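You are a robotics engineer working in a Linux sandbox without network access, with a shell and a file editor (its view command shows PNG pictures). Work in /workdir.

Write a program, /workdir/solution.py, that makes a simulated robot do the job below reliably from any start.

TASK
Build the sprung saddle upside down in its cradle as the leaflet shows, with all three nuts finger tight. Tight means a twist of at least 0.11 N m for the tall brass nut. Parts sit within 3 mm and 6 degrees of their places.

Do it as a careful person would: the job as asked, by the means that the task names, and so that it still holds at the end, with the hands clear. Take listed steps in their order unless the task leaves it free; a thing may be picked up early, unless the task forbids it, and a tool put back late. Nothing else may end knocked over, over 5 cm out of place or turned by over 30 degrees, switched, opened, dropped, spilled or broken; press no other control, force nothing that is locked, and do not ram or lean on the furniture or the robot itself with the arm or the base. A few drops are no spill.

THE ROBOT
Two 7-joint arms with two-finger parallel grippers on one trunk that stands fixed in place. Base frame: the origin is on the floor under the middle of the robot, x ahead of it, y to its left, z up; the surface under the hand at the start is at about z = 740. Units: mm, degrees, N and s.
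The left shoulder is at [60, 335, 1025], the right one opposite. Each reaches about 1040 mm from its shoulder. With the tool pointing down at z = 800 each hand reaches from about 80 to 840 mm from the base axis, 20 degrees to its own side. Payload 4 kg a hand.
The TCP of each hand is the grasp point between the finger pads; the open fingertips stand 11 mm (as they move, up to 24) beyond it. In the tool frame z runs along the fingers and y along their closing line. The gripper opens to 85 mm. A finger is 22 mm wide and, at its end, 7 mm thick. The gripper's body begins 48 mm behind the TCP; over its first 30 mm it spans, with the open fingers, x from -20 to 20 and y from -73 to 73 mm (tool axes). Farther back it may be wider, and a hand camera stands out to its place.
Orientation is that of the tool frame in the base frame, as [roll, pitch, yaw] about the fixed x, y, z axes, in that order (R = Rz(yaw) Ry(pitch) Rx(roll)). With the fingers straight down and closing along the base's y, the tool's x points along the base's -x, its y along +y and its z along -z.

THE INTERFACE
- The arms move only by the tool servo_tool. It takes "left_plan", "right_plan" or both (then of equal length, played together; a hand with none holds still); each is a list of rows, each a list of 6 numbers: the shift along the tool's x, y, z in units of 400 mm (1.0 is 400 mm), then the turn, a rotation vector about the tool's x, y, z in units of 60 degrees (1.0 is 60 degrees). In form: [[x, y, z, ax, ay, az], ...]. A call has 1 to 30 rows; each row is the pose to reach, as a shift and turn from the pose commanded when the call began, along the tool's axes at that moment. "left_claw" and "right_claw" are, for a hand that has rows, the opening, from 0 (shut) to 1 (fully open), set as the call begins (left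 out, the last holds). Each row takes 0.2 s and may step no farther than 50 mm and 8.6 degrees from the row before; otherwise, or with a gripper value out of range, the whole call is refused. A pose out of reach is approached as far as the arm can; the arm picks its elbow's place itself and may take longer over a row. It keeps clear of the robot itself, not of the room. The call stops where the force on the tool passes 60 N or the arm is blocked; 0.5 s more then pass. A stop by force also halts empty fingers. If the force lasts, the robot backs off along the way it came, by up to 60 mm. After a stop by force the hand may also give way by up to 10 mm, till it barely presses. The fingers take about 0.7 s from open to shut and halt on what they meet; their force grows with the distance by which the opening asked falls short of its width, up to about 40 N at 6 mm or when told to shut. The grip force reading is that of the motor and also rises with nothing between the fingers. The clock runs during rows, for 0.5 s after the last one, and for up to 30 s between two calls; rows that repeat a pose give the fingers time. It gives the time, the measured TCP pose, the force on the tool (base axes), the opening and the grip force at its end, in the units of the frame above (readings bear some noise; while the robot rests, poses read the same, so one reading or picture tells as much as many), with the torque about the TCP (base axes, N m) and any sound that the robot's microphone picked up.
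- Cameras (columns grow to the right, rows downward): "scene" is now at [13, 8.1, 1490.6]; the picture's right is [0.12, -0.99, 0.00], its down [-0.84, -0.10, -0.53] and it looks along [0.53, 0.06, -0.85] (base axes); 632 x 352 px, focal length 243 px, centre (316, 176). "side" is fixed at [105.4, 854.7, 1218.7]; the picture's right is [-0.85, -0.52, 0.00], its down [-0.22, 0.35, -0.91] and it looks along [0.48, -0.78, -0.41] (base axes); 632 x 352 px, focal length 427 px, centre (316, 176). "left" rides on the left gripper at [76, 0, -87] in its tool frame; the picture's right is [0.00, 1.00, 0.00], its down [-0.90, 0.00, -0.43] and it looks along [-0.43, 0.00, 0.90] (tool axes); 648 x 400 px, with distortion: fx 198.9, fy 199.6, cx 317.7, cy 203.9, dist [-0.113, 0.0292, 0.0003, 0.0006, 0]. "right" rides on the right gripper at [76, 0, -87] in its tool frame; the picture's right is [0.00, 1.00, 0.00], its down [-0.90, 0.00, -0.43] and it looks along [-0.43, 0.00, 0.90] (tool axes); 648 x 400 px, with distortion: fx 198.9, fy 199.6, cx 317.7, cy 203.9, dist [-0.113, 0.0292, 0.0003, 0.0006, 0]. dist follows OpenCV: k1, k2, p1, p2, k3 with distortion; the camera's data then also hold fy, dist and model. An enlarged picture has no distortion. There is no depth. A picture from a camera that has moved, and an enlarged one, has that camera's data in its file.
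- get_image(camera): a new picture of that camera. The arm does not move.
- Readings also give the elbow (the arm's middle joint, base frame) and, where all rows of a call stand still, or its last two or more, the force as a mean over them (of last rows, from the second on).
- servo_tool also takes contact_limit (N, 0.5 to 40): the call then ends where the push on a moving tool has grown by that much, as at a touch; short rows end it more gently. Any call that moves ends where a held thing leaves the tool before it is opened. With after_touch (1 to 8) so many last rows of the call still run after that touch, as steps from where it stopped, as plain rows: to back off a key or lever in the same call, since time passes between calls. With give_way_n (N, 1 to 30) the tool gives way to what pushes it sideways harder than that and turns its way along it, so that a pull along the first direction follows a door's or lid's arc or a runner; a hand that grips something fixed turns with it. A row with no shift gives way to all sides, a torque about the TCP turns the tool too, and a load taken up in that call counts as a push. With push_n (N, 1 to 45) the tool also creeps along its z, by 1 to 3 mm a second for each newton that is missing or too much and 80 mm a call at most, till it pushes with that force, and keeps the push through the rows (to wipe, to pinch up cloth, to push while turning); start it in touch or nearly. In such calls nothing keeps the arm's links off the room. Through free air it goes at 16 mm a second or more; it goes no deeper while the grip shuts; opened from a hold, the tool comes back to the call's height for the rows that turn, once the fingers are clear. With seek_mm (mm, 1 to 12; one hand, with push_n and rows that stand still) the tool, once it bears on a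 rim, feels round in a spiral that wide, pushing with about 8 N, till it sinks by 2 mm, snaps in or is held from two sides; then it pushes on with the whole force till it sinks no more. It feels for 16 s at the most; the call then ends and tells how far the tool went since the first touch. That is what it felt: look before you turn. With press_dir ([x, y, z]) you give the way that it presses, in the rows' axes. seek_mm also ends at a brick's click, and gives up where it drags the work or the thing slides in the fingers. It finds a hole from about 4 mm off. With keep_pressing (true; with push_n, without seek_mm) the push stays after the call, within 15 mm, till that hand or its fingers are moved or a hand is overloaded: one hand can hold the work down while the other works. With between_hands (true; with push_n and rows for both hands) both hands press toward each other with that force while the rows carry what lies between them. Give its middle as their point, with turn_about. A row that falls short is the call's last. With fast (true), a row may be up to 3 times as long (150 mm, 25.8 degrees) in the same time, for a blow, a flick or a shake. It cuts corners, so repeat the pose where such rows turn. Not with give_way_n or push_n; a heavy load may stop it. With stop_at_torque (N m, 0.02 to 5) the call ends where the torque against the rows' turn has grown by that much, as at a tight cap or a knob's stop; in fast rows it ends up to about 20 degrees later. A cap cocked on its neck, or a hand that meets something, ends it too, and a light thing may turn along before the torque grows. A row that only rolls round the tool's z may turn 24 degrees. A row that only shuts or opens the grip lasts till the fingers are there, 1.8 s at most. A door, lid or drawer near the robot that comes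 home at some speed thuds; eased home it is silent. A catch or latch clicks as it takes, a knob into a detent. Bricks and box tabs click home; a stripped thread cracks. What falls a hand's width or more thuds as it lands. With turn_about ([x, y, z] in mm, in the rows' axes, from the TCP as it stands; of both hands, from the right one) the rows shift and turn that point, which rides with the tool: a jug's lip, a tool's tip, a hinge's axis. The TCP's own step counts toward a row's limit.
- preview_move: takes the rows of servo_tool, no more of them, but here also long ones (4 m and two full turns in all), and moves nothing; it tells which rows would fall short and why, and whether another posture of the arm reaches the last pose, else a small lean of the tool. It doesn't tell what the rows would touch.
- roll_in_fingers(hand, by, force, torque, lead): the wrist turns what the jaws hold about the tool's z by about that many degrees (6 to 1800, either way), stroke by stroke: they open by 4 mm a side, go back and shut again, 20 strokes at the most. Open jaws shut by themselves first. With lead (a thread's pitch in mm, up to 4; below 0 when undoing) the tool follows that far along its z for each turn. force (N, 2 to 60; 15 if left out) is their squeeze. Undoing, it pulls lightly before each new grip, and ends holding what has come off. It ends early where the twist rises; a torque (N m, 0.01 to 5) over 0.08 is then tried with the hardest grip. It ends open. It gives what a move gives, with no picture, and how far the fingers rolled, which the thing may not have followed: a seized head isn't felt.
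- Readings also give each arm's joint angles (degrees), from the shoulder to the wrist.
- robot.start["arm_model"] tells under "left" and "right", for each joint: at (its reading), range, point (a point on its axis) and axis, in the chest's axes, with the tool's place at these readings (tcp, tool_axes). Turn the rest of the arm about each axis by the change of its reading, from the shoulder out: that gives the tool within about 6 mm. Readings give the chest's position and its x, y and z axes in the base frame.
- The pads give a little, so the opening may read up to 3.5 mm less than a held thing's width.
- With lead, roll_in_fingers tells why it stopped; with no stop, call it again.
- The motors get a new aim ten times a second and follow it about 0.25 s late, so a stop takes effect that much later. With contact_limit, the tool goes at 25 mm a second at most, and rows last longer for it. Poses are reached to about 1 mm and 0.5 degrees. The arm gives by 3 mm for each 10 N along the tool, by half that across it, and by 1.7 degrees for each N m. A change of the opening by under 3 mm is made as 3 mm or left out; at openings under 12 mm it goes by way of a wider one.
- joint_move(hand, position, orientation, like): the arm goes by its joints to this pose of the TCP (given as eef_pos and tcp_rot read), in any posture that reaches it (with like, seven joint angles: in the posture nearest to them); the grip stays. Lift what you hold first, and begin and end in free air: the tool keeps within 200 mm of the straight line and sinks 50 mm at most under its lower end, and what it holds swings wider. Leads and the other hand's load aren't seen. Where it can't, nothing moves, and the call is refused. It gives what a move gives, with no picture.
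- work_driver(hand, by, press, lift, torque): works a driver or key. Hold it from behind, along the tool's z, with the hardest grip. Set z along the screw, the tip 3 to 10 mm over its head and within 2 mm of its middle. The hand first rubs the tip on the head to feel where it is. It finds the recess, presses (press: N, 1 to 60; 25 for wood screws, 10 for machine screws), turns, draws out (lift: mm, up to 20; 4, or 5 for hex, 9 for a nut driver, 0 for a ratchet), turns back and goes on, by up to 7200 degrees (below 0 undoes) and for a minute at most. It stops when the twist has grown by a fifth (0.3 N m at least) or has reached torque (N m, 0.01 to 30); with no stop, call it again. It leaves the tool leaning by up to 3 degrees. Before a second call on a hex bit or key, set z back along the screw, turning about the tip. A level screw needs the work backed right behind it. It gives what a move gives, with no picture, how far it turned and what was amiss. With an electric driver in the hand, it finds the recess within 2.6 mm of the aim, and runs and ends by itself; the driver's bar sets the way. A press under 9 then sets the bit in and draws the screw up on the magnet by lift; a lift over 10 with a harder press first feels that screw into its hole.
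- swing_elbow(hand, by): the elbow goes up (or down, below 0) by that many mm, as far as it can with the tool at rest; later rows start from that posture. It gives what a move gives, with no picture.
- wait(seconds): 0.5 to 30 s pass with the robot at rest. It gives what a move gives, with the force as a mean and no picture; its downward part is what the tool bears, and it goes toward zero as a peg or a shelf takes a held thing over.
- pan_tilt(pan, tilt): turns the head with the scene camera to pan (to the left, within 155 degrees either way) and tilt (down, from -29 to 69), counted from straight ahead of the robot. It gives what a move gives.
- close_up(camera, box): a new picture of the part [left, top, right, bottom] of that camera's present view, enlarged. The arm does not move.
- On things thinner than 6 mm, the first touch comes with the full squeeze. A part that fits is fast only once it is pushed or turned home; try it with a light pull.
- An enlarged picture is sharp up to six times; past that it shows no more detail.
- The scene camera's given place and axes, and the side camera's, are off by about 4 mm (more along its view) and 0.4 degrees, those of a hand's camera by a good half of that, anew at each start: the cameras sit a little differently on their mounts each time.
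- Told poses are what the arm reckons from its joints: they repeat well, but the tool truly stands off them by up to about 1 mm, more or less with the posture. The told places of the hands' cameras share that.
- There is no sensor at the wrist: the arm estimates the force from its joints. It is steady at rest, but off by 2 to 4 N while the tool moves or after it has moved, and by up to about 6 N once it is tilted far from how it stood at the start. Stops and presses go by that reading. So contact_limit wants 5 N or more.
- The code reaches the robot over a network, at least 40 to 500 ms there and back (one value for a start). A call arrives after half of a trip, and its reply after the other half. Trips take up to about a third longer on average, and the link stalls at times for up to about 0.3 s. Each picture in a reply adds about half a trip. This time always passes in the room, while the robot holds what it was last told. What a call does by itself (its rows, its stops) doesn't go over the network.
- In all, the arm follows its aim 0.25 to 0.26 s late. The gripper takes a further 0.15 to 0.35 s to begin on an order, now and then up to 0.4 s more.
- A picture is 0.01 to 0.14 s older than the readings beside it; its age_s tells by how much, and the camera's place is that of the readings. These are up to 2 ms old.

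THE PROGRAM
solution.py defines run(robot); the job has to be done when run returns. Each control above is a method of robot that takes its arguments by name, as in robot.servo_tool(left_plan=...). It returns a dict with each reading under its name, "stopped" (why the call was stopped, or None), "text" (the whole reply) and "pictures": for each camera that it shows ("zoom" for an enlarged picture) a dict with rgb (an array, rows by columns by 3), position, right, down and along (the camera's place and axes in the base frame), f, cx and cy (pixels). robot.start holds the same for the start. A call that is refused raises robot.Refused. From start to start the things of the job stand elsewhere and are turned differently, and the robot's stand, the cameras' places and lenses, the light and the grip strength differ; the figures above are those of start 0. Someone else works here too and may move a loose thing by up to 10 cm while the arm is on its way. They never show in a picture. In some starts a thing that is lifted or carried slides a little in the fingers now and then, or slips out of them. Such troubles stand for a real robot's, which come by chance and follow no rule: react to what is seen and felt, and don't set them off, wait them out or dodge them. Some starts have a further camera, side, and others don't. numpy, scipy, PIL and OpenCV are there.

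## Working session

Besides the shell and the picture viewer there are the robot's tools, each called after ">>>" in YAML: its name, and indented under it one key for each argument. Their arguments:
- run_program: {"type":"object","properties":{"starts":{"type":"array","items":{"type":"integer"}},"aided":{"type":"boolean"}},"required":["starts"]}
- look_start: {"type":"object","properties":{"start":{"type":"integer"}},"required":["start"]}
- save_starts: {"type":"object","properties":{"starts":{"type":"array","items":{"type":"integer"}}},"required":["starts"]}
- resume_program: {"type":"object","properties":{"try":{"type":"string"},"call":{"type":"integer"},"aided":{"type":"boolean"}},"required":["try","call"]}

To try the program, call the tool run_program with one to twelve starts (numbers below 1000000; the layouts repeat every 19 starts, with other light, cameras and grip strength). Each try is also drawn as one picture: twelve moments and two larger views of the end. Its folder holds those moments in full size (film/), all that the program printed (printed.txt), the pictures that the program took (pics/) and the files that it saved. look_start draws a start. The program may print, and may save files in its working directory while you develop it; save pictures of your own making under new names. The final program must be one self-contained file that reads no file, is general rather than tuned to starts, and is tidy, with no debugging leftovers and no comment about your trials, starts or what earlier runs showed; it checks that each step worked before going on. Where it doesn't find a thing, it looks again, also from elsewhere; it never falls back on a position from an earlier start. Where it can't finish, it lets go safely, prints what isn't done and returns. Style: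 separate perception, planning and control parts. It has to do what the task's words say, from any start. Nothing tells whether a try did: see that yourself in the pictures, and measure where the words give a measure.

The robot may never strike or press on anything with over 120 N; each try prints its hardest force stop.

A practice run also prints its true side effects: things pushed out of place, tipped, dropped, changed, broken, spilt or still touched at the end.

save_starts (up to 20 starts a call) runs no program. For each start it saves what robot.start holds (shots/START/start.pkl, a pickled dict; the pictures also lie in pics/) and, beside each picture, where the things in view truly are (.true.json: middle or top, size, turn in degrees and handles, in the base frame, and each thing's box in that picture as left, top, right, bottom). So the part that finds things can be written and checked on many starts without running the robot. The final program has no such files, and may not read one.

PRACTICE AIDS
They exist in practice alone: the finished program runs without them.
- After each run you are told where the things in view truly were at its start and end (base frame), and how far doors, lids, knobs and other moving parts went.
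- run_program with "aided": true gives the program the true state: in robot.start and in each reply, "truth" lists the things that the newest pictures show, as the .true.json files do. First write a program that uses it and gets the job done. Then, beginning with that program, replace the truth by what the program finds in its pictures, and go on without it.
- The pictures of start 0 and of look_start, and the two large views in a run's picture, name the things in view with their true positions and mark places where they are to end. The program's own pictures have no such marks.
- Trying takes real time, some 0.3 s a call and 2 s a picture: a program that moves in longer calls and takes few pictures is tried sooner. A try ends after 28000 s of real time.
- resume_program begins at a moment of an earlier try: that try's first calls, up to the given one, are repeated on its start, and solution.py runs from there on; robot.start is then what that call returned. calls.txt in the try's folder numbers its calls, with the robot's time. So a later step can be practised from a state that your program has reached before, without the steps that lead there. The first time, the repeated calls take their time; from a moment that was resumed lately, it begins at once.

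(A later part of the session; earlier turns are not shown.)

```bash
cd /workdir/dev; cat /tmp/bash_jobs.1000/64ca5704c0d0/rc 2>/dev/null; echo ---; cat o1.txt; echo ---; cat o2.txt; ps aux | grep t18 | head
```

```text
---
2 nut t0 rank [0] scores [0.6  0.42 0.41] off [  1. 770. 172.] 3s | near 0.80 err [-0.   0.4  0.8] tilt 0 col [0.99, 0.64] 2s
4 nut t0 rank [0] scores [0.58 0.44 0.42] off [  2. 235. 542.] 3s | near 0.41 err [0.6 0.6 0.7] tilt 0 col [0.98, 0.92] 2s
5 nut t0 rank [0] scores [0.53 0.45 0.42] off [  2. 228. 556.] 3s | near 0.50 err [0.2 0.5 0.3] tilt 0 col [0.99, 0.93] 2s
6 ng seat t16 rank [0] scores [0.37 0.31 0.2 ] off [  8.   7. 201.] 2s | near 0.57 err [ 0.7 -0.6 -0.3] tilt 16 col [0.96, 0.95] 3s
7 ng seat t0 rank [0] scores [0.51 0.21 0.12] off [  1. 133. 601.] 2s | near 0.55 err [-0.4  0.2 -0.4] tilt 0 col [0.94, 0.93] 2s
8 ing cap t28 rank [0] scores [0.2  0.17 0.15] off [ 8.  6. 18.] 2s | near 0.55 err [-0.7  0.4 -0.8] tilt 28 col [0.95, 0.94] 3s
9 ing cap t50 rank [0] scores [0.49 0.11 0.1 ] off [ 15. 176. 503.] 2s | near 0.45 err [ 0.1 -0.1 -0.3] tilt 50 col [0.78, 0.27] 3s
12 ing cap t0 rank [0] scores [0.64 0.1  0.07] off [  1. 309. 904.] 2s | near 0.48 err [0.1 0.2 0.2] tilt 0 col [0.9, 0.96] 5s
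13 ng seat t0 rank [1] scores [0.17 0.09 0.09] off [865.   9. 856.] 2s | near 0.39 err [-0.4  0.4 -5.8] tilt 180 col [0.92, 0.95] 4s
14 ing cap t68 rank [] scores [0.17 0.11 0.1 ] off [ 23. 377. 217.] 2s | near 0.46 err [ 0.8 -0.1  0.6] tilt 69 col [0.11, 0.44] 5s
15 ng seat t47 rank [1] scores [0.22 0.18 0.16] off [ 28.  19. 919.] 2s | near 0.47 err [0.1 0.1 0.2] tilt 48 col [0.97, 0.97] 4s
21 nut t0 rank [] scores [0.43 0.42 0.39] off [136. 360. 201.] 3s | near 0.63 err [-0.1 -0.4  1.1] tilt 0 col [0.96, 0.91] 4s
24 nut t0 rank [0] scores [0.57 0.39 0.35] off [  1. 459. 381.] 3s | near 0.70 err [-0.3  0.5  0.8] tilt 0 col [0.98, 0.93] 3s
27 nut t91 rank [0] scores [0.56 0.42 0.42] off [  1. 418. 135.] 3s | near 0.50 err [-0.1 -0.4 -0.7] tilt 90 col [0.99, 0.44] 3s
28 ing cap t148 rank [0] scores [0.23 0.21 0.1 ] off [ 14.  10. 934.] 2s | near 0.44 err [-1.1 -2.5 -3.9] tilt 34 col [0.95, 0.95] 4s
29 ing cap t26 rank [0] scores [0.34 0.19 0.1 ] off [ 13.  12. 983.] 2s | near 0.53 err [-0.5  0.2 -0.2] tilt 27 col [0.94, 0.96] 4s
32 ing cap t24 rank [0] scores [0.4  0.36 0.21] off [  7.   7. 613.] 2s | near 0.47 err [-0.3 -0.8 -2.1] tilt 21 col [0.9, 0.91] 4s
33 ng seat t42 rank [] scores [0.19 0.15 0.09] off [ 29. 907. 908.] 2s | near 0.34 err [-0.2 -0.1 -1.2] tilt 36 col [0.81, 0.96] 3s
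34 ing cap t5 rank [0] scores [0.63 0.22 0.14] off [  2. 603. 285.] 2s | near 0.36 err [ 0.1 -0.3 -0.6] tilt 0 col [0.79, 0.93] 4s
35 ng seat t180 rank [0] scores [0.52 0.15 0.09] off [  1. 900. 204.] 2s | near 0.39 err [ 0.8 -0.  -0.7] tilt 180 col [0.79, 0.95] 3s
38 ng seat t0 rank [0] scores [0.19 0.09 0.08] off [ 16. 498. 951.] 2s | near 0.49 err [-0.1  0.7  0.2] tilt 0 col [0.93, 0.94] 4s
39 ng seat t0 rank [0] scores [0.51 0.09 0.08] off [  2. 468. 921.] 2s | near 0.53 err [0.9 0.4 0.2] tilt 0 col [0.94, 0.94] 3s
40 ing cap t26 rank [0] scores [0.33 0.1  0.09] off [  7. 637. 589.] 2s | near 0.44 err [-0.2 -0.3 -1.1] tilt 22 col [0.88, 0.89] 4s
41 ing cap t24 rank [1] scores [0.39 0.24 0.1 ] off [ 28.   7. 620.] 3s | near 0.46 err [ 1.2 -0.1 -0.8] tilt 22 col [0.81, 0.92] 4s
---
0 l frame t8 rank [0] scores [0.39 0.38 0.35] off [29. 88. 27.] 30s | near 0.56 err [0.7 0.6 0.3] tilt 8 col [0.88, 0.93] 22s
1 bracket t90 rank [0] scores [0.49 0.31 0.28] off [  3.   1. 146.] 35s | near 0.44 err [0.  0.4 0. ] tilt 87 col [0.0, 0.0] 20s
3 bracket t90 rank [] scores [0.44 0.2  0.16] off [ 49. 116. 107.] 32s | near 0.41 err [-2.8  1.8 -1.2] tilt 109 col [0.0, 0.0] 29s
10 l frame t11 rank [0] scores [0.35 0.31 0.26] off [ 45. 367.  69.] 33s | near 0.42 err [0.2 0.6 0.5] tilt 11 col [0.98, 0.96] 22s
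11 bracket t90 rank [0] scores [0.56 0.24 0.21] off [  2. 194.   1.] 30s | near 0.54 err [-0.   0.7 -0.9] tilt 90 col [0.0, 0.0] 16s
16 bracket t0 rank [0] scores [0.41 0.33 0.27] off [  2.   6. 583.] 22s | near 0.53 err [ 0.   0.6 -0.8] tilt 0 col [0.1, 0.28] 21s
17 l frame t11 rank [0] scores [0.34 0.34 0.32] off [  1. 145.   3.] 30s | near 0.34 err [1.3 0.1 3.2] tilt 10 col [0.99, 0.93] 18s
18 bracket t0 rank [0] scores [0.41 0.31 0.26] off [  1.  17. 879.] 19s | near 0.50 err [ 0.1  0.2 -0.7] tilt 0 col [0.16, 0.27] 21s
19 l frame t27 rank [0] scores [0.39 0.29 0.25] off [20. 62. 32.] 31s | near 0.50 err [ 0.1  0.  -0.1] tilt 27 col [0.88, 0.84] 19s
20 bracket t112 rank [0] scores [0.47 0.31 0.31] off [  2.  55. 289.] 33s | near 0.46 err [-1.1 -0.7 -0.1] tilt 113 col [0.25, 0.38] 23s
22 l frame t4 rank [0] scores [0.37 0.27 0.23] off [ 21.  20. 112.] 37s | near 0.61 err [ 0.4 -0.7  0.2] tilt 4 col [0.85, 0.89] 23s
23 bracket t90 rank [0] scores [0.48 0.27 0.25] off [  7. 527. 134.] 31s | near 0.50 err [-0.   0.1 -0.4] tilt 90 col [0.0, 0.0] 20s
25 l frame t40 rank [0] scores [0.35 0.32 0.26] off [ 22.  50. 583.] 40s | near 0.63 err [-0.6  0.2  1. ] tilt 40 col [0.89, 0.96] 22s
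26 bracket t90 rank [0] scores [0.43 0.34 0.31] off [ 29. 225. 371.] 30s | near 0.52 err [ 0.7  0.7 -0. ] tilt 87 col [0.0, 0.0] 28s
30 bracket t90 rank [0] scores [0.45 0.4  0.18] off [  4.   5. 566.] 25s | near 0.59 err [-0.1  0.1 -1.5] tilt 90 col [0.0, 0.0] 25s
31 l frame t4 rank [0] scores [0.38 0.26 0.25] off [ 19. 105. 146.] 34s | near 0.58 err [ 0.1 -0.5 -0.6] tilt 4 col [0.85, 0.75] 21s
36 bracket t90 rank [0] scores [0.45 0.23 0.22] off [ 9. 54. 55.] 30s | near 0.50 err [ 0.7 -0.5  0.2] tilt 86 col [0.0, 0.0] 26s
37 l frame t0 rank [0] scores [0.44 0.34 0.32] off [ 30. 161.  85.] 38s | near 0.51 err [-0.1 -0.7  0.2] tilt 0 col [0.92, 0.75] 21s
agent     5022  0.0  0.0   4320  2628 ?        S    18:16   0:00 grep t18
```

```bash
cd /workdir/src; wc -l *; cat a_geometry.py b_models.py
```

```text
  267 a_geometry.py
  203 b_models.py
  237 c_fit.py
  155 d_scene.py
  232 d_tparts.py
  346 e_plan.py
  175 g_control.py
  448 h_job.py
 2063 total
import collections
import contextlib
import functools
import itertools
import math
from dataclasses import dataclass, field

import cv2
import numpy as np
from scipy.spatial.transform import Rotation

# ======================================================================================
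# Geometry: poses and simple solids (mm and degrees throughout)
# ======================================================================================

X, Y, Z = np.eye(3)


def unit(v):
    v = np.asarray(v, float)
    return v / np.maximum(np.linalg.norm(v, axis=-1, keepdims=True), 1e-9)


def turn(axis, degrees=1.0):
    """Rotation matrix for the rotation vector axis * degrees."""
    return cv2.Rodrigues(np.radians(np.asarray(axis, float) * degrees))[0]


def turn_vector(rotation):
    return Rotation.from_matrix(rotation).as_rotvec(degrees=True)


def angle(a, b):
    return math.degrees(math.atan2(np.linalg.norm(np.cross(a, b)), np.dot(a, b)))


def swing(a, b):
    """The smallest rotation that takes direction a to direction b."""
    axis = np.cross(a, b)
    if np.linalg.norm(axis) < 1e-9:
        axis = np.cross(a, X if abs(unit(a)[0]) < 0.9 else Y)
    return turn(unit(axis), angle(a, b))


def heading(v):
    return math.degrees(math.atan2(v[1], v[0]))


def wrap(degrees, period=360.0):
    return (degrees + period / 2) % period - period / 2


def pose(position=(0, 0, 0), rotation=None):
    matrix = np.eye(4)
    matrix[:3, 3] = position
    if rotation is not None:
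        matrix[:3, :3] = rotation
    return matrix


def inverse(matrix):
    return pose(-matrix[:3, :3].T @ matrix[:3, 3], matrix[:3, :3].T)


def carry(matrix, points):
    return np.asarray(points, float) @ matrix[:3, :3].T + matrix[:3, 3]


def shifted(matrix, offset):
    return pose(matrix[:3, 3] + offset, matrix[:3, :3])


def blend(a, b, share):
    """The pose that lies this share of the way from a to b."""
    step = inverse(a) @ b
    return a @ pose(share * step[:3, 3], turn(turn_vector(step[:3, :3]), share))


def line_samples(a, b, step):
    """Points along a straight edge, and its direction at each."""
    count = max(1, round(np.linalg.norm(b - a) / step))
    share = (np.arange(count)[:, None] + 0.5) / count
    return a + share * (b - a), np.tile(unit(b - a), (count, 1))


def circle_samples(centre, radius, step):
    count = max(12, round(2 * math.pi * radius / step))
    a = np.linspace(0, 2 * math.pi, count, endpoint=False)
    cos, sin, zero = np.cos(a), np.sin(a), np.zeros(count)
    return centre + radius * np.stack([cos, sin, zero], 1), np.stack([-sin, cos, zero], 1)


def slab_span(start, rate, low, high):
    """Where start + t * rate lies between low and high."""
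    rate = np.where(np.abs(rate) < 1e-9, 1e-9, rate)
    a, b = (low - start) / rate, (high - start) / rate
    return np.minimum(a, b), np.maximum(a, b)


class Convex:
    """A solid that fills the hull of its edges, holes aside."""

    @functools.cache
    def convex_pieces(self):
        return [edge_points([self], 4)]


class Ring(Convex):
    """A cylinder along z, hollow if it has a bore."""

    def __init__(self, diameter, bore, low, high, at=(0, 0)):
        self.outer, self.inner = diameter / 2, bore / 2
        self.low, self.high, self.at = low, high, np.array([*at, 0.0])

    def distance(self, points):
        radial = np.linalg.norm((points - self.at)[:, :2], axis=1) - self.outer
        axial = np.maximum(self.low - points[:, 2], points[:, 2] - self.high)
        return (np.hypot(np.maximum(radial, 0), np.maximum(axial, 0))
                + np.minimum(np.maximum(radial, axial), 0))

    def hides(self, points, rays, reach):
        p, d = (points - self.at)[:, :2], rays[:, :2]
        enter, leave = slab_span(points[:, 2], rays[:, 2], self.low + 0.02, self.high - 0.02)
        enter, leave = np.maximum(enter, 0), np.minimum(leave, reach)
        a, b = np.maximum((d * d).sum(1), 1e-9), (p * d).sum(1)

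        def inside(radius):
            half = np.sqrt(np.maximum(b * b - a * ((p * p).sum(1) - radius ** 2), 0))
            return np.maximum(np.minimum(leave, (half - b) / a)
                              - np.maximum(enter, (-half - b) / a), 0)

        return inside(self.outer - 0.02) - inside(self.inner + 0.02) > 0.05

    def edges(self, eye, step):
        found = [circle_samples(self.at + Z * z, radius, step)
                 for radius in (self.outer, self.inner) if radius for z in (self.low, self.high)]
        to_eye = (eye - self.at) * [1, 1, 0]
        if np.linalg.norm(to_eye) > self.outer and self.high - self.low > step:
            spread = math.degrees(math.acos(self.outer / np.linalg.norm(to_eye)))
            for side in (spread, -spread):
                flank = self.at + turn(Z, side) @ unit(to_eye) * self.outer
                found.append(line_samples(flank + Z * self.low, flank + Z * self.high, step))
        return found


class Bore(Ring):
    """The rims of a hole in another solid."""

    def __init__(self, diameter, low, high):
        super().__init__(diameter, diameter, low, high)

    def edges(self, eye, step):
        return [circle_samples(Z * z, self.outer, step) for z in (self.low, self.high)]


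class Prism(Convex):
    """A convex outline, counter-clockwise, drawn out along z."""

    def __init__(self, corners, low, high):
        self.corners = np.array([[*corner, 0.0] for corner in corners])
        self.low, self.high = low, high
        sides = np.cross(unit(np.roll(self.corners, -1, 0) - self.corners), Z)
        self.normals = np.vstack([sides, Z, -Z])
        self.offsets = np.append((sides * self.corners).sum(1), [high, -low])

    def distance(self, points):
        return (points @ self.normals.T - self.offsets).max(1)

    def hides(self, points, rays, reach):
        enter, leave = slab_span(points @ self.normals.T, rays @ self.normals.T,
                                 -1e5, self.offsets - 0.02)
        return np.minimum(leave.min(1), reach) - np.maximum(enter.max(1), 0) > 0.05

    def edges(self, eye, step):
        found = []
        for a, b in zip(self.corners, np.roll(self.corners, -1, 0)):
            found += [line_samples(a + Z * z, b + Z * z, step) for z in (self.low, self.high)]
            found.append(line_samples(a + Z * self.low, a + Z * self.high, step))
        return found


def box(xs, ys, zs):
    (x0, x1), (y0, y1) = sorted(xs), sorted(ys)
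    return Prism([(x0, y0), (x1, y0), (x1, y1), (x0, y1)], *sorted(zs))


class Wire:
    """A round rod bent along a line of points."""

    def __init__(self, path, diameter):
        path = np.array(path, float)
        self.starts, self.spans, self.radius = path[:-1], np.diff(path, axis=0), diameter / 2
        self.squares = (self.spans ** 2).sum(1)

    def distance(self, points):
        offset = points[:, None] - self.starts
        share = np.clip((offset * self.spans).sum(2) / self.squares, 0, 1)
        return np.linalg.norm(offset - share[..., None] * self.spans, axis=2).min(1) - self.radius

    def hides(self, points, rays, reach):
        along_span = points @ self.spans.T - (self.starts * self.spans).sum(1)
        along_ray = (points * rays).sum(1)[:, None] - rays @ self.starts.T
        both = rays @ self.spans.T
        share = np.clip((along_span - along_ray * both) / np.maximum(self.squares - both ** 2, 1e-6), 0, 1)
        depth = np.clip(share * both - along_ray, 0, reach[:, None])
        apart = (points ** 2).sum(1)[:, None] - 2 * points @ self.starts.T + (self.starts ** 2).sum(1)
        gap = (apart + depth ** 2 + share ** 2 * self.squares
               + 2 * (depth * along_ray - share * along_span - depth * share * both))
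        return (gap < (self.radius - 0.15) ** 2).any(1)

    def edges(self, eye, step):
        lengths = np.sqrt(self.squares)
        ends = np.cumsum(lengths)
        run = np.arange(step / 2, ends[-1], step)
        k = np.searchsorted(ends, run)
        points = self.starts[k] + self.spans[k] * (1 - (ends[k] - run) / lengths[k])[:, None]
        tangents = unit(self.spans[k])
        aside = self.radius * unit(np.cross(tangents, eye - points))
        return [(points + aside, tangents), (points - aside, tangents)]

    def convex_pieces(self):
        ball = self.radius * np.vstack([np.eye(3), -np.eye(3)])
        return [np.vstack([start + ball, start + span + ball]) for start, span in zip(self.starts, self.spans)]


class Lines:
    """Bare straight edges."""

    def __init__(self, lines):
        self.lines = np.array(lines, float)

    def hides(self, points, rays, reach):
        return np.zeros(len(points), bool)

    def edges(self, eye, step):
        return [line_samples(a, b, step) for a, b in self.lines]


def edge_points(solids, step):
    return np.vstack([edge[0] for solid in solids for edge in solid.edges(np.zeros(3), step)])


@dataclass
class Body:
    """Solids that stand at a pose; the gripper keeps at least the margin away from them."""
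    solids: list
    at: np.ndarray = field(default_factory=pose)
    margin: float = 2.0

    def distance(self, points):
        local = carry(inverse(self.at), points)
        return np.min([solid.distance(local) for solid in self.solids], axis=0)

    def hides(self, points, eye):
        local = carry(inverse(self.at), points)
        rays = carry(inverse(self.at), eye) - local
        reach = np.linalg.norm(rays, axis=1)
        return np.any([solid.hides(local, rays / reach[:, None], reach) for solid in self.solids], axis=0)

    def outline(self, eye, step, others=()):
        """Points and tangents, in the base frame, of the edges that can be seen from eye."""
        local_eye = carry(inverse(self.at), eye)
        edges = [edge for solid in self.solids for edge in solid.edges(local_eye, step)]
        points = carry(self.at, np.vstack([edge[0] for edge in edges]))
        tangents = np.vstack([edge[1] for edge in edges]) @ self.at[:3, :3].T
        seen = ~np.any([body.hides(points, eye) for body in (self, *others)], axis=0)
        return points[seen], tangents[seen]
# ======================================================================================
# Models: the parts, the job board and the gripper
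# ======================================================================================

HOLE = 9.6


@dataclass(frozen=True, eq=False)
class Grip:
    """A way to hold a part: with no spin and no pitch the fingers point down its z and close along its y."""
    width: float            # between the pads
    point: tuple            # what goes between the pads
    bites: tuple            # how far the fingertips may reach past that point, best first
    spins: tuple = None     # the turns about z at which the pads lie flat on the part; None for any
    endwise: bool = False   # the pads close along the part's z instead


@dataclass(frozen=True, eq=False)
class Kind:
    """A kind of part, modelled about its own z axis as it sits in the finished saddle."""
    name: str
    colour: str
    solids: list
    grips: list             # the first is the one for fitting it
    rests: list             # the turns at which it lies still on level ground
    topple: float           # from up to this tilt it falls upright
    period: float = 0.0     # it looks the same after this turn about z; 0 if it is round
    two_ended: bool = False
    hull: list = None       # simpler solids that enclose it

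    @property
    def width(self):
        return self.grips[0].width

    @property
    def keyed(self):
        """Whether it fits only at one turn about z."""
        return self.period == 360 and not self.two_ended

    @property
    def least_score(self):
        """How much of its outline has to show for it to count as seen."""
        return 0.35 if self.colour in ("brass", "orange") else 0.22

    def rim(self):
        return edge_points(self.hull or self.solids, 4)

    def middle(self):
        return (self.rim.min(0) + self.rim.max(0)) / 2

    def radius(self):
        return np.linalg.norm(self.rim - self.middle, axis=1).max()

    def depth(self, rotation):
        """How far its lowest point lies under its origin."""
        return -(self.rim @ rotation[2]).min()


def hexagon(across):
    return [across / math.sqrt(3) * turn(Z, a)[:2, 0] for a in range(30, 390, 60)]


def coil():
    turns = np.linspace(-2.5, 2.5, 91)
    rise = np.sign(turns) * np.interp(np.abs(turns), (0, 1.75, 2.5), (0, 18.3, 20.4))
    return Wire([turn(Z, 360 * t) @ X * -18.4 + Z * z for t, z in zip(turns, rise)], 5)


def rail(side):
    bends = [(-165, 5.9, -27.8), (-150, 12, -27.4), (-118, 21.5, 3.4), (-50, 21.5, 3.4), (-20, 41, 2.5)]
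    return Wire([(x, side * y, z) for x, y, z in bends], 6.8)


def by_ends(length, bites):
    return Grip(length, (0, 0, 0), bites, (0, 180), endwise=True)


UPRIGHT, LYING, OVERTURNED = 0 * X, 90 * X, 180 * X
SEAT = Kind("spring seat", "dark", [Ring(46, HOLE, -4, 0), Ring(29.6, HOLE, 0, 4)],
            [Grip(46, (0, 0, -2), (5, 3, 1.4))], [UPRIGHT, OVERTURNED], 76)
CAP = Kind("spring cap", "pale", [Ring(46, HOLE, 0.5, 3.5), Ring(29.6, HOLE, -3.5, 0.5)],
           [Grip(46, (0, 0, 2), (7, 3.5, 0.9))], [UPRIGHT, OVERTURNED], 76)
BUFFER = Kind("buffer", "orange", [Ring(22.8, 8.8, -17.8, 17.8)],
              [Grip(23, (0, 0, 5), (9, 5)), by_ends(35.6, (7, 3))], [UPRIGHT, LYING], 25, two_ended=True)
BUSH = Kind("nose bush", "pale", [Ring(22, HOLE, -11, 11)],
            [Grip(22, (0, 0, 2), (8, 4)), by_ends(22, (7, 3))], [UPRIGHT, LYING], 25, two_ended=True)
SPRING = Kind("coil spring", "chrome", [coil()],
              [Grip(42, (0, 0, 5), (12, 6))], [UPRIGHT, LYING], 25, 360, True, [Ring(42, 32, -23, 23)])
NUT = Kind("nut", "brass", [Prism(hexagon(14), -5.5, 5.5), Bore(8.4, -5.5, 5.5)],
           [Grip(14, (0, 0, 0), (3.5, 2), tuple(range(30, 360, 60))), by_ends(11, (4, 1.5))],
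           [UPRIGHT, LYING], 25, 60, True)
FRAME = Kind("rail frame", "dark", [Ring(23, HOLE, 0, 3.4, (0, -55)), Ring(23, HOLE, 0, 3.4, (0, 55)),
                                    Ring(23, HOLE, -31, -27.6, (-176, 0)), rail(1), rail(-1)],
             [Grip(50, (-78, 0, 3.4), (10, 6), (0, 180))], [11.5 * Y, OVERTURNED], 76, 360)
BRACKET = Kind("reflector bracket", "red", [Ring(22.8, HOLE, 0, 3, (-55, 0)), Ring(22.8, HOLE, 0, 3, (55, 0)),
                                            box((-46.8, 46.8), (-11.5, 3.9), (0, 3)),
                                            box((-25.8, 25.8), (-6.5, -1.6), (3, 34)),
                                            box((-23.3, 23.3), (-11.8, -6.5), (7.3, 32.4))],
               [Grip(10, (0, -6.7, 22), (10,), (0, 180)), Grip(51.6, (0, -4, 21), (6, 3), (90, 270))],
               [UPRIGHT, LYING, -112 * X], 22, 360)

# The job board's frame has its origin in the middle of its top; the saddle's nose points along y.
TABLE_HEIGHT, BOARD_THICKNESS = 740.0, 9.0
TABLE = box((-200, 600), (-720, 720), (-60, -BOARD_THICKNESS))
WALLS = [box((-600, 800), (side * 740, side * 900), (-60, 900)) for side in (1, -1)]
SLAB = box((-150, 150), (-410, 410), (-BOARD_THICKNESS, 0))
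RESTS = [(SEAT, pose((30, -210, 16))), (SEAT, pose((100, -210, 16))),
         (CAP, pose((30, -285, 15.5))), (CAP, pose((100, -285, 15.5))),
         (FRAME, pose((63, 245, 44))), (BRACKET, pose((-20, 385, 12)))]
PEDESTALS = [Ring(20, 0, 0, height, (x, y)) for x, y, height in (
    (30, -210, 12), (100, -210, 12), (30, -285, 12), (100, -285, 12),
    (63, 190, 44), (63, 300, 44), (-113, 245, 13), (-75, 385, 12), (35, 385, 12))]
CRADLE = [box(xs, ys, (0, 32)) for xs, ys in (
    ((0, 60), (-144, -132)), ((-86, -74), (-95, -61)), ((134, 146), (-95, -61)),
    ((-8, 4), (77, 101)), ((56, 68), (77, 101)), ((15, 45), (131, 143)))]
DECK = 39.6


def mirrored(half):
    return [(30 + x, y) for x, y in half] + [(30 - x, y) for x, y in reversed(half)]


SHELL = [Prism(mirrored([(38, -130), (75, -119), (98, -101), (102.5, -78), (99, -60), (44, 8)]), 0, DECK),
         Prism(mirrored([(44, 8), (27, 58)]), 0, DECK),
         Prism(mirrored([(27, 58), (22, 112), (12, 130)]), 0, DECK)]
DECK_TOP = [Prism(solid.corners[:, :2], DECK - 0.1, DECK) for solid in SHELL]
RIVETS = [Ring(5.5, 0, DECK + 0.3, DECK + 0.4, at) for at in (
    (-11.8, -117.5), (36.4, -119.1), (84.1, -113.7), (120.3, -86.5), (105.2, -42.5), (74.1, -5.5), (53.9, 38.0),
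    (44.9, 85.4), (23.5, 119.2), (14.0, 72.8), (2.1, 26.0), (-22.3, -15.1), (-52.1, -53.1), (-55.8, -98.2))]
STUD_TIPS = np.array([(-25, -78, 108.7), (85, -78, 108.7), (30, 98, 74.8)])
STUDS = [Ring(8, 0, DECK, z, (x, y)) for x, y, z in STUD_TIPS]


def stud_end(x=0.0, y=0.0, z=0.0):
    """The bright, threaded end of a stud."""
    return [Ring(6, 0, z - 0.05, z, (x, y)), Ring(7.9, 0, z - 12, z - 2, (x, y))]


LANDMARKS = RIVETS + [solid for tip in STUD_TIPS for solid in stud_end(*tip)]
BOARD_OUTLINE = [SLAB, *SHELL, *CRADLE]
LEAFLET_LEAN = 27.0
LEAFLET = box((0, 1), (-210, 210), (0, 297))
LEAFLET_STAND = box((0, 180), (-210, 210), (0, 297))


@dataclass(frozen=True, eq=False)
class Step:
    """One part of the leaflet: the studs that it goes on, and its place on the saddle."""
    kind: Kind
    studs: tuple
    height: float
    yaw: float = 0.0

    @property
    def place(self):
        x, y, _ = STUD_TIPS[list(self.studs[:2])].mean(0)
        return pose((x, y, DECK + self.height), turn(Z, self.yaw))

    def __str__(self):
        where = ("on the near rear stud", "on the far rear stud", "on the nose stud")
        return f"{self.kind.name} {where[self.studs[0]] if len(self.studs) == 1 else 'on its studs'}"


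STEPS = [*(Step(kind, (stud,), height) for kind, height in ((SEAT, 4), (BUFFER, 26), (SPRING, 27), (CAP, 49.2))
           for stud in (1, 0)),
         Step(BUSH, (2,), 11), Step(FRAME, (0, 1, 2), 53, -90), Step(BRACKET, (0, 1), 56.5),
         Step(NUT, (1,), 65), Step(NUT, (0,), 65), Step(NUT, (2,), 31)]

# The gripper, in the tool frame.
PALM = -48.0
FULL_OPENING = 85.0
HOUSING = [Ring(76, 0, -140, -80), Ring(95, 0, -330, -140), box((-15, 15), (-73, 73), (-105, -80)),
           box((40, 99), (-19, 19), (-125, -77)), box((-55, -28), (-20, 20), (-124, -78)),
           box((0, 85), (-48, 48), (-205, -150))]


def fingertip(opening):
    """How far the fingertips stand beyond the TCP; each finger swings on a link."""
    return math.sqrt(57.5 ** 2 - (opening / 2 - 5.7) ** 2) - 33


def fingers(opening):
    half, tip = opening / 2, fingertip(opening)
    widest = max(65, half + 31)
    solids = [box((-20, 20), (-widest, widest), (-80, PALM))]
    for side in (1, -1):
        for depth, inner, outer, back, front in (
                (11, half, half + 7, tip - 37.5, tip), (8, half + 6, half + 13, tip - 38, tip - 6),
                (14, half + 1, half + 31, tip - 52, tip - 38), (19, half + 1, max(52, half + 31), PALM, tip - 52)):
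            solids.append(box((-depth, depth), (side * inner, side * outer), (back, front)))
    return solids


def pad_edges(opening):
    """The edges of the finger pads that the hand's camera sees."""
    half, tip = opening / 2, fingertip(opening)
    lines = [[(11, 1.5, -34), (11, 1.5, -3)], [(11, 6.7, -34), (11, 6.7, -3)],
             [(11, 2.2, -3.1), (11, 6.2, -3.1)], [(11, 2.2, -37.35), (11, 6.2, -37.35)],
             [(-8, 0, 0.2), (8, 0, 0.2)], [(-10.9, 0, -25), (-10.9, 0, -3)]]
    return [Lines((np.array(lines) + (0, half, tip)) * (1, side, 1)) for side in (1, -1)]
```

```bash
cd /workdir/src; cat c_fit.py d_scene.py
```

```text
# ======================================================================================
# Perception: pictures, and fitting the edges of a model to them
# ======================================================================================


def told_pose(picture):
    axes = np.stack([picture["right"], picture["down"], picture["along"]], 1)
    return pose(picture["position"], Rotation.from_matrix(axes).as_matrix())


class View:
    """An undistorted picture from a camera that sits on a mount on its carrier (tool or head)."""

    BINS = 12

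    def __init__(self, picture, carrier, mount, screens=()):
        self.rgb = picture["rgb"]
        self.f, self.centre = picture["f"], np.array([picture["cx"], picture["cy"]]) - 0.5
        self.carrier, self.mount, self.screens = carrier, mount, list(screens)
        tones = cv2.GaussianBlur(np.log(self.rgb.astype(np.float32) + 30), (0, 0), 1.0)
        grey = tones.mean(2, keepdims=True)
        tones = grey + 2 * (tones - grey)
        self.slopes = [cv2.Sobel(tones, cv2.CV_32F, *order, scale=1 / 8) for order in ((1, 0), (0, 1))]
        self.grain = max(0.004, 3 * float(np.median(np.linalg.norm(self.slopes[0], axis=2))))
        self._maps = {}

    @property
    def at(self):
        return self.carrier @ self.mount

    @property
    def eye(self):
        return self.at[:3, 3]

    def pixels(self, points):
        local = carry(inverse(self.at), points)
        return self.f * local[..., :2] / np.maximum(local[..., 2:], 1.0) + self.centre

    def rays(self, pixels):
        flat = (np.asarray(pixels, float) - self.centre) / self.f
        return unit(np.concatenate([flat, np.ones_like(flat[..., :1])], -1)) @ self.at[:3, :3].T

    def on_level(self, pixels, z):
        rays = self.rays(pixels)
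        return self.eye + rays * ((z - self.eye[2]) / rays[..., 2:])

    def inside(self, pixels, margin=3):
        return ((pixels >= margin) & (pixels < np.array(self.rgb.shape[1::-1]) - 1 - margin)).all(-1)

    def mm_per_pixel(self, point):
        return carry(inverse(self.at), point)[2] / self.f

    def outline(self, body, step, others=()):
        """Visible edge points of a body, their pixels and their normals in the picture."""
        points, tangents = body.outline(self.eye, step, [*self.screens, *others])
        pixels = self.pixels(points)
        along = self.pixels(points + 0.1 * tangents) - pixels
        keep = self.inside(pixels) & (np.linalg.norm(along, axis=1) * self.mm_per_pixel(body.at[:3, 3]) > 0.025)
        return points[keep], pixels[keep], unit(along[keep])[:, ::-1] * [1, -1]

    def silhouette(self, bodies, margin=0):
        """The pixels that these bodies cover, with so many pixels more all round."""
        mask = np.zeros(self.rgb.shape[:2], np.uint8)
        for body in bodies:
            for solid in body.solids:
                for piece in solid.convex_pieces():
                    points = carry(body.at, piece)
                    points = points[carry(inverse(self.at), points)[:, 2] > 20]
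                    if len(points) > 2:
                        cv2.fillConvexPoly(mask, cv2.convexHull(self.pixels(points).round().astype(np.int32)), 1)
        kernel = cv2.getStructuringElement(cv2.MORPH_ELLIPSE, (2 * abs(margin) + 1,) * 2)
        return (cv2.dilate if margin > 0 else cv2.erode)(mask, kernel) > 0

    def redrawn(self, other, z):
        """Another view's picture as this one would show it, if all that it shows lay at this height."""
        rows, columns = np.indices(self.rgb.shape[:2])
        pixels = other.pixels(self.on_level(np.dstack([columns, rows]), z))
        return np.where(other.inside(pixels)[..., None],
                        cv2.remap(other.rgb, pixels.astype(np.float32), None, cv2.INTER_LINEAR), self.rgb)

    def strength(self, across, along):
        """From 0 to 1: how plainly the slopes across and along a line speak for an edge on it."""
        clear = np.maximum(np.linalg.norm(across, axis=-1) - 1.5 * np.linalg.norm(along, axis=-1), 0)
        return clear ** 2 / (clear ** 2 + (2 * self.grain) ** 2)

    def edge_maps(self, slack):
        """For each direction of the normal, the strength of edges within slack pixels."""
        if slack not in self._maps:
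            gx, gy = self.slopes
            maps = []
            for a in np.arange(self.BINS) * math.pi / self.BINS:
                cos, sin = np.float32(math.cos(a)), np.float32(math.sin(a))
                edges = self.strength(gx * cos + gy * sin, gy * cos - gx * sin)
                edges = cv2.dilate(cv2.blur(edges, (3, 3)), np.ones((2 * slack + 1,) * 2, np.uint8))
                maps.append(cv2.blur(edges, (slack | 1,) * 2))
            self._maps[slack] = np.array(maps)
        return self._maps[slack]

    def nearest_edges(self, pixels, normals, reach):
        """Offset along each normal to the likeliest edge within reach pixels, and its strength."""
        steps = np.arange(-math.ceil(reach) - 1, math.ceil(reach) + 2, dtype=float)
        tangents = normals[:, ::-1] * [1, -1]
        line = pixels[:, None] + steps[:, None] * normals[:, None]
        gx, gy = (sum(cv2.remap(slope, (line + side * tangents[:, None]).astype(np.float32), None,
                                cv2.INTER_LINEAR) for side in (-1.5, 0, 1.5)) / 3 for slope in self.slopes)
        nx, ny = normals[:, None, :1], normals[:, None, 1:]
        across = gx * nx + gy * ny
        size = np.linalg.norm(across, axis=2)
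        strength = self.strength(across, gy * nx - gx * ny)[:, 1:-1]
        before, here, after = size[:, :-2], size[:, 1:-1], size[:, 2:]
        peak = (here >= before) & (here > after)
        offsets = steps[1:-1] + np.clip(0.5 * (before - after) / np.minimum(before - 2 * here + after, -1e-9), -0.5, 0.5)
        best = (peak * strength * here ** 0.25 / (1 + (2 * offsets / reach) ** 2)).argmax(1)
        rows = np.arange(len(best))
        return offsets[rows, best], (peak * strength)[rows, best]


@dataclass
class Fit:
    at: np.ndarray
    score: float


def sample_step(views, solids, at, count):
    """The spacing that puts about so many points on the edges that one view shows."""
    points, _ = Body(solids, at).outline(views[0].eye, 2.0)
    return float(np.clip(2.0 * len(points) / count, 0.3, 25.0))


def edge_scores(views, body, shifts, spacing, step, others):
    """For each shift of a body, the share of its outline that lies near edges in the views."""
    total, count = np.zeros(len(shifts)), 0
    for view in views:
        points, _, normals = view.outline(body, step, others)
        slack = max(1, round(0.5 * spacing / view.mm_per_pixel(body.at[:3, 3])))
        bins = np.round(np.arctan2(normals[:, 1], normals[:, 0]) / math.pi * View.BINS).astype(int) % View.BINS
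        pixels = np.round(view.pixels(points + shifts[:, None])).astype(int)
        inside = view.inside(pixels, 0)
        pixels[~inside] = 0
        total += (view.edge_maps(slack)[bins, pixels[..., 1], pixels[..., 0]] * inside).sum(1)
        count += len(points)
    return total / (count + 10)


def search(views, solids, guesses, shifts, others=(), keep=3):
    """Tries every guessed pose at every shift, and gives the best few."""
    spacing = np.sort(np.linalg.norm(shifts - shifts[len(shifts) // 2], axis=1))[1]
    step = sample_step(views, solids, guesses[0], 110)
    found = []
    for guess in guesses:
        scores = edge_scores(views, Body(solids, guess), shifts, spacing, step, others)
        for _ in range(keep):
            best = scores.argmax()
            found.append(Fit(shifted(guess, shifts[best]), scores[best]))
            scores[np.linalg.norm(shifts - shifts[best], axis=1) < 2.5 * spacing] = 0
    return sorted(found, key=lambda fit: -fit.score)[:keep]


def edge_equations(view, body, step, reach, others):
    """Per edge point: its offset in mm, how a shift and turn of the body changes that, its weight."""
    points, pixels, normals = view.outline(body, step, others)
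    if not len(points):
        return points, np.zeros(0), np.zeros((0, 3)), np.zeros(0)
    scale = view.mm_per_pixel(body.at[:3, 3])
    reach = max(reach / scale, 2.0)
    offsets, strength = view.nearest_edges(pixels, normals, reach)
    local = carry(inverse(view.at), points)
    slope = np.column_stack([normals, -(normals * local[:, :2]).sum(1) / local[:, 2]])
    slope = (slope * view.f * scale / local[:, 2:]) @ view.at[:3, :3].T
    return points, offsets * scale, slope, strength / (1 + (3 * offsets / reach) ** 2) ** 2


def motion_rows(points, slope, frame):
    """How the offsets change with a shift (mm) along and a turn (degrees) about a frame's axes."""
    axes = frame[:3, :3]
    return np.hstack([slope @ axes, np.cross(points - frame[:3, 3], slope) @ axes * math.pi / 180])


EDGE_NOISE = 0.4


def refine(views, solids, guess, doubt, others=(), reaches=(2.0, 2.0, 1.2, 1.2, 0.7, 0.7, 0.5, 0.5), axes=None):
    """Moves a model onto the edges; doubt tells how far it may shift along and turn about the axes."""
    axes = np.eye(3) if axes is None else axes
    stiffness = np.diag(1 / np.square(doubt))
    step = sample_step(views, solids, guess, 300)
    change, at, score = np.zeros(6), guess, 0.0
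    for reach in reaches:
        normal, pull, weights = stiffness.copy(), -stiffness @ change, []
        for view in views:
            points, offsets, slope, weight = edge_equations(view, Body(solids, at), step, reach, others)
            rows = motion_rows(points, slope, pose(at[:3, 3], axes))
            normal += rows.T @ (rows * weight[:, None]) / EDGE_NOISE ** 2
            pull += rows.T @ (offsets * weight) / EDGE_NOISE ** 2
            weights.append(np.sqrt(weight))
        change += np.linalg.solve(normal, pull)
        at = pose(guess[:3, 3] + axes @ change[:3], turn(axes @ change[3:]) @ guess[:3, :3])
        weights = np.concatenate(weights)
        score = weights.sum() / (len(weights) + 10)
    return Fit(at, float(score))


def calibrate(views, solids, guess, doubt, known, reach):
    """Finds a camera's mount from views of a model at rest and from (view, body) pairs whose
    body stands at a known pose. Gives the mount and the model's fit."""
    stiffness = np.diag(1 / np.square([*doubt, 3, 3, 3, 0.3, 0.3, 0.3]))
    first = views[0].mount
    change, at, mount, score = np.zeros(12), guess, first, 0.0
    for share in (1, 1, 0.8, 0.8, 0.6, 0.6, 0.5, 0.5, 0.4, 0.4):
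        normal, pull, weights = stiffness.copy(), -stiffness @ change, []
        for view, body in [*((view, None) for view in views), *known]:
            view.mount = mount
            scale = view.mm_per_pixel((body.at if body else at)[:3, 3])
            points, offsets, slope, weight = edge_equations(
                view, body or Body(solids, at), max(1.0, 2 * scale), reach * share * scale, ())
            rows = np.hstack([motion_rows(points, slope, pose(at[:3, 3])) * (body is None),
                              -motion_rows(points, slope, view.at)])
            normal += rows.T @ (rows * weight[:, None]) / scale ** 2
            pull += rows.T @ (offsets * weight) / scale ** 2
            weights += [] if body else [np.sqrt(weight)]
        change += np.linalg.solve(normal, pull)
        at = pose(guess[:3, 3] + change[:3], turn(change[3:6]) @ guess[:3, :3])
        mount = first @ pose(change[6:9], turn(change[9:]))
        score = np.concatenate(weights).mean()
    return mount, Fit(at, float(score))


def remount(view, seen, true):
    """The camera's mount at which a body that it sees at one pose would stand at its true pose."""
    return inverse(view.carrier) @ true @ inverse(seen) @ view.at


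def grid(reach, spacing, axes=(X, Y)):
    """Shifts that fill a line, a disc or a ball, the null shift in the middle."""
    steps = np.arange(-(reach // spacing), reach // spacing + 1) * spacing
    shifts = np.array(list(itertools.product(steps, repeat=len(axes)))) @ np.array(axes)
    return shifts[np.linalg.norm(shifts, axis=1) <= reach + 1e-6]
# ======================================================================================
# Perception: where the board, the saddle and the parts are
# ======================================================================================


@dataclass(eq=False)
class Part:
    kind: Kind
    at: np.ndarray
    located: bool = False   # seen from near by, not only from afar
    perch: Step = None      # the step on whose stud it has come to rest short of its place

    @property
    def envelope(self):
        return Body(self.kind.hull or self.kind.solids, self.at)

    @property
    def middle(self):
        return carry(self.at, self.kind.middle)

    @property
    def tilt(self):
        return angle(self.at[:3, 2], Z)


class Scene:
    """What is known of the table at present."""

    def __init__(self, board):
        self.board = board
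        self.leaflet = None
        self.loose, self.fitted = [], []
        self.rests = list(RESTS)    # the pedestals whose parts have not been touched
        self.mistaken = []          # parts that seemed to be there, but were not
        self.shunned = []           # tool poses that did not work out

    def move_board(self, at):
        for part in self.fitted:
            part.at = at @ inverse(self.board) @ part.at
        self.board = at

    def strike_off(self, part, mistaken=False):
        """Notes that a loose part is no longer where it was, or never was there."""
        self.loose.remove(part)
        self.rests = [(kind, rest) for kind, rest in self.rests
                      if np.linalg.norm((self.board @ rest - part.at)[:3, 3]) > 15]
        if mistaken:
            self.mistaken.append(part)

    def missing(self, kind):
        """How many parts of a kind are neither fitted nor known to lie somewhere."""
        return sum(step.kind is kind for step in STEPS) - sum(part.kind is kind for part in self.loose + self.fitted)

    def fixtures(self):
        bodies = [Body([TABLE], self.board, 0.2), Body([SLAB], self.board, 0.2),
                  Body(SHELL, self.board, 0.2), *(Body([stud], self.board) for stud in STUDS),
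                  *(Body([solid], self.board, 1.5) for solid in CRADLE + PEDESTALS),
                  *(Body([wall], self.board, 25.0) for wall in WALLS)]
        if self.leaflet is not None:
            bodies.append(Body([LEAFLET_STAND], self.leaflet, 18.0))
        return bodies

    def bodies(self, without=None):
        return self.fixtures() + [
            Body(part.kind.hull or part.kind.solids, part.at, 0.5 if part in self.fitted else 3.0 if part.located else 8.0)
            for part in self.loose + self.fitted if part is not without]

    def parts(self, kind):
        return [part for part in self.loose if part.kind is kind]

    def neighbours(self, point, without=None):
        """The bodies that may hide something near a point."""
        return [part.envelope for part in self.loose + self.fitted
                if part is not without and part.located and np.linalg.norm(part.middle - point) < 105 + part.kind.radius]


def find_pads(view, opening):
    """The mount of a hand's camera as its own finger pads tell it, and how well they match."""
    solids = pad_edges(opening)
    guess = search([view], solids, [view.carrier], grid(7, 1, (X, Y, Z)))[0]
    fit = refine([view], solids, guess.at, (2, 2, 2, 0.2, 0.2, 0.2), reaches=(1, 1, 0.7, 0.7, 0.5, 0.5))
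    return remount(view, fit.at, view.carrier), fit.score


def find_saddle(views, guess, pads):
    """The saddle's pose and the camera's mount, from views all round and views of the pads."""
    guesses = [guess @ pose(rotation=turn(Z, yaw)) for yaw in (-1.5, 0, 1.5)]
    rough = search(views, LANDMARKS, guesses, grid(18, 2, (X, Y, Z)))[0]
    return calibrate(views, LANDMARKS, rough.at, (3, 3, 3, 0.05, 0.05, 1), pads, 4)


def find_studs(views, board, studs, others):
    """The board's pose, made exact at these studs."""
    middle = STUD_TIPS[list(studs)].mean(0)
    solids = [solid for stud in studs for solid in stud_end(*STUD_TIPS[stud] - middle)]
    rough = search(views, solids, [board @ pose(middle)], grid(6, 0.5), others)[0]
    fit = refine(views, solids, rough.at, (2, 2, 0.1, 0.01, 0.01, 0.5 if len(studs) > 1 else 0.01),
                 others, reaches=(0.8, 0.8, 0.6, 0.5, 0.5))
    return Fit(fit.at @ pose(-middle), fit.score)


def find_again(view, part, others):
    """The exact pose of a part that still rests about where it was."""
    kind = part.kind
    rough = search([view], kind.solids, [part.at], grid(5, 0.5), others)[0]
    spin = 0.5 if kind.keyed or part.tilt > 0 else 5
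    return refine([view], kind.solids, rough.at, (2, 2, 0.01, 0.01, 0.01, spin), others, reaches=(1, 1, 0.7, 0.7, 0.5))


def find_fitted(view, kind, place, highest, others):
    """The pose of a part on its stud, at its place or up to so far over it."""
    guesses = [place @ pose(rotation=turn(Z, spin)) for spin in spins(kind)]
    shifts = np.array([aside + Z * z for aside in grid(0.7, 0.7) for z in np.arange(-2, highest, 0.7)])
    rough = search([view], kind.solids, guesses, shifts, others)[0]
    return refine([view], kind.solids, rough.at, (0.1, 0.1, 2, 0.3, 0.3, 0.3 if kind.keyed else 8), others,
                  reaches=(1.2, 1, 0.8, 0.8, 0.6))


def spins(kind):
    """The turns about its axis at which to look for a part."""
    return [0] if kind.keyed or not kind.period else np.arange(0, kind.period, 15 if kind is NUT else 40)


def find_held(view, kind, expected, grip, resting):
    """The pose of the part between the fingers, turned only as the pads allow. Its range follows
    from the level on which it still rests or, less exactly, from its size in the picture."""
    closing = view.carrier[:3, 1]
    along = unit(np.cross(closing, Z if resting else carry(expected, grip.point) - view.eye))
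    axes = np.column_stack([np.cross(closing, along), closing, along])
    rough = search([view], kind.solids, [expected], grid(8, 0.5, (along,)))[0]
    return refine([view], kind.solids, rough.at, (0.01 if resting else 3, 0.3, 2, 0.05, 2, 0.05), axes=axes,
                  reaches=(1.5, 1.2, 0.8, 0.8, 0.6, 0.6, 0.5, 0.5))


def find_board(view):
    """Roughly where the job board lies, from a view of the whole table."""
    guesses = [pose((500, 0, TABLE_HEIGHT + BOARD_THICKNESS), turn(Z, yaw)) for yaw in range(-24, 25, 2)]
    rough = search([view], BOARD_OUTLINE, guesses, grid(330, 8), keep=6)
    return max((refine([view], BOARD_OUTLINE, fit.at, (9, 9, 0.1, 0.01, 0.01, 2), reaches=(12, 9, 7, 7))
                for fit in rough), key=lambda fit: fit.score)


def find_board_again(view, board, freely):
    """The board's pose near where it was: slid on the table or, freely, moved in any way."""
    rough = search([view], BOARD_OUTLINE, [board], grid(20, 2))[0]
    doubt = (5, 5, 5, 0.3, 0.3, 0.6) if freely else (5, 5, 0.1, 0.01, 0.01, 0.6)
    return refine([view], BOARD_OUTLINE + RIVETS, rough.at, doubt, reaches=(8, 6, 4, 3, 3, 2, 2))


def find_leaflet(view, board):
    """Where the leaflet stands behind the board."""
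    guesses = [board @ pose((210, 0, -BOARD_THICKNESS), turn(Z, yaw) @ turn(Y, LEAFLET_LEAN)) for yaw in range(-30, 31, 3)]
    rough = search([view], [LEAFLET], guesses, grid(150, 6), keep=6)
    return max((refine([view], [LEAFLET], fit.at, (6, 6, 0.1, 0.01, 0.01, 2), reaches=(10, 8, 6, 6))
                for fit in rough), key=lambda fit: fit.score)
```

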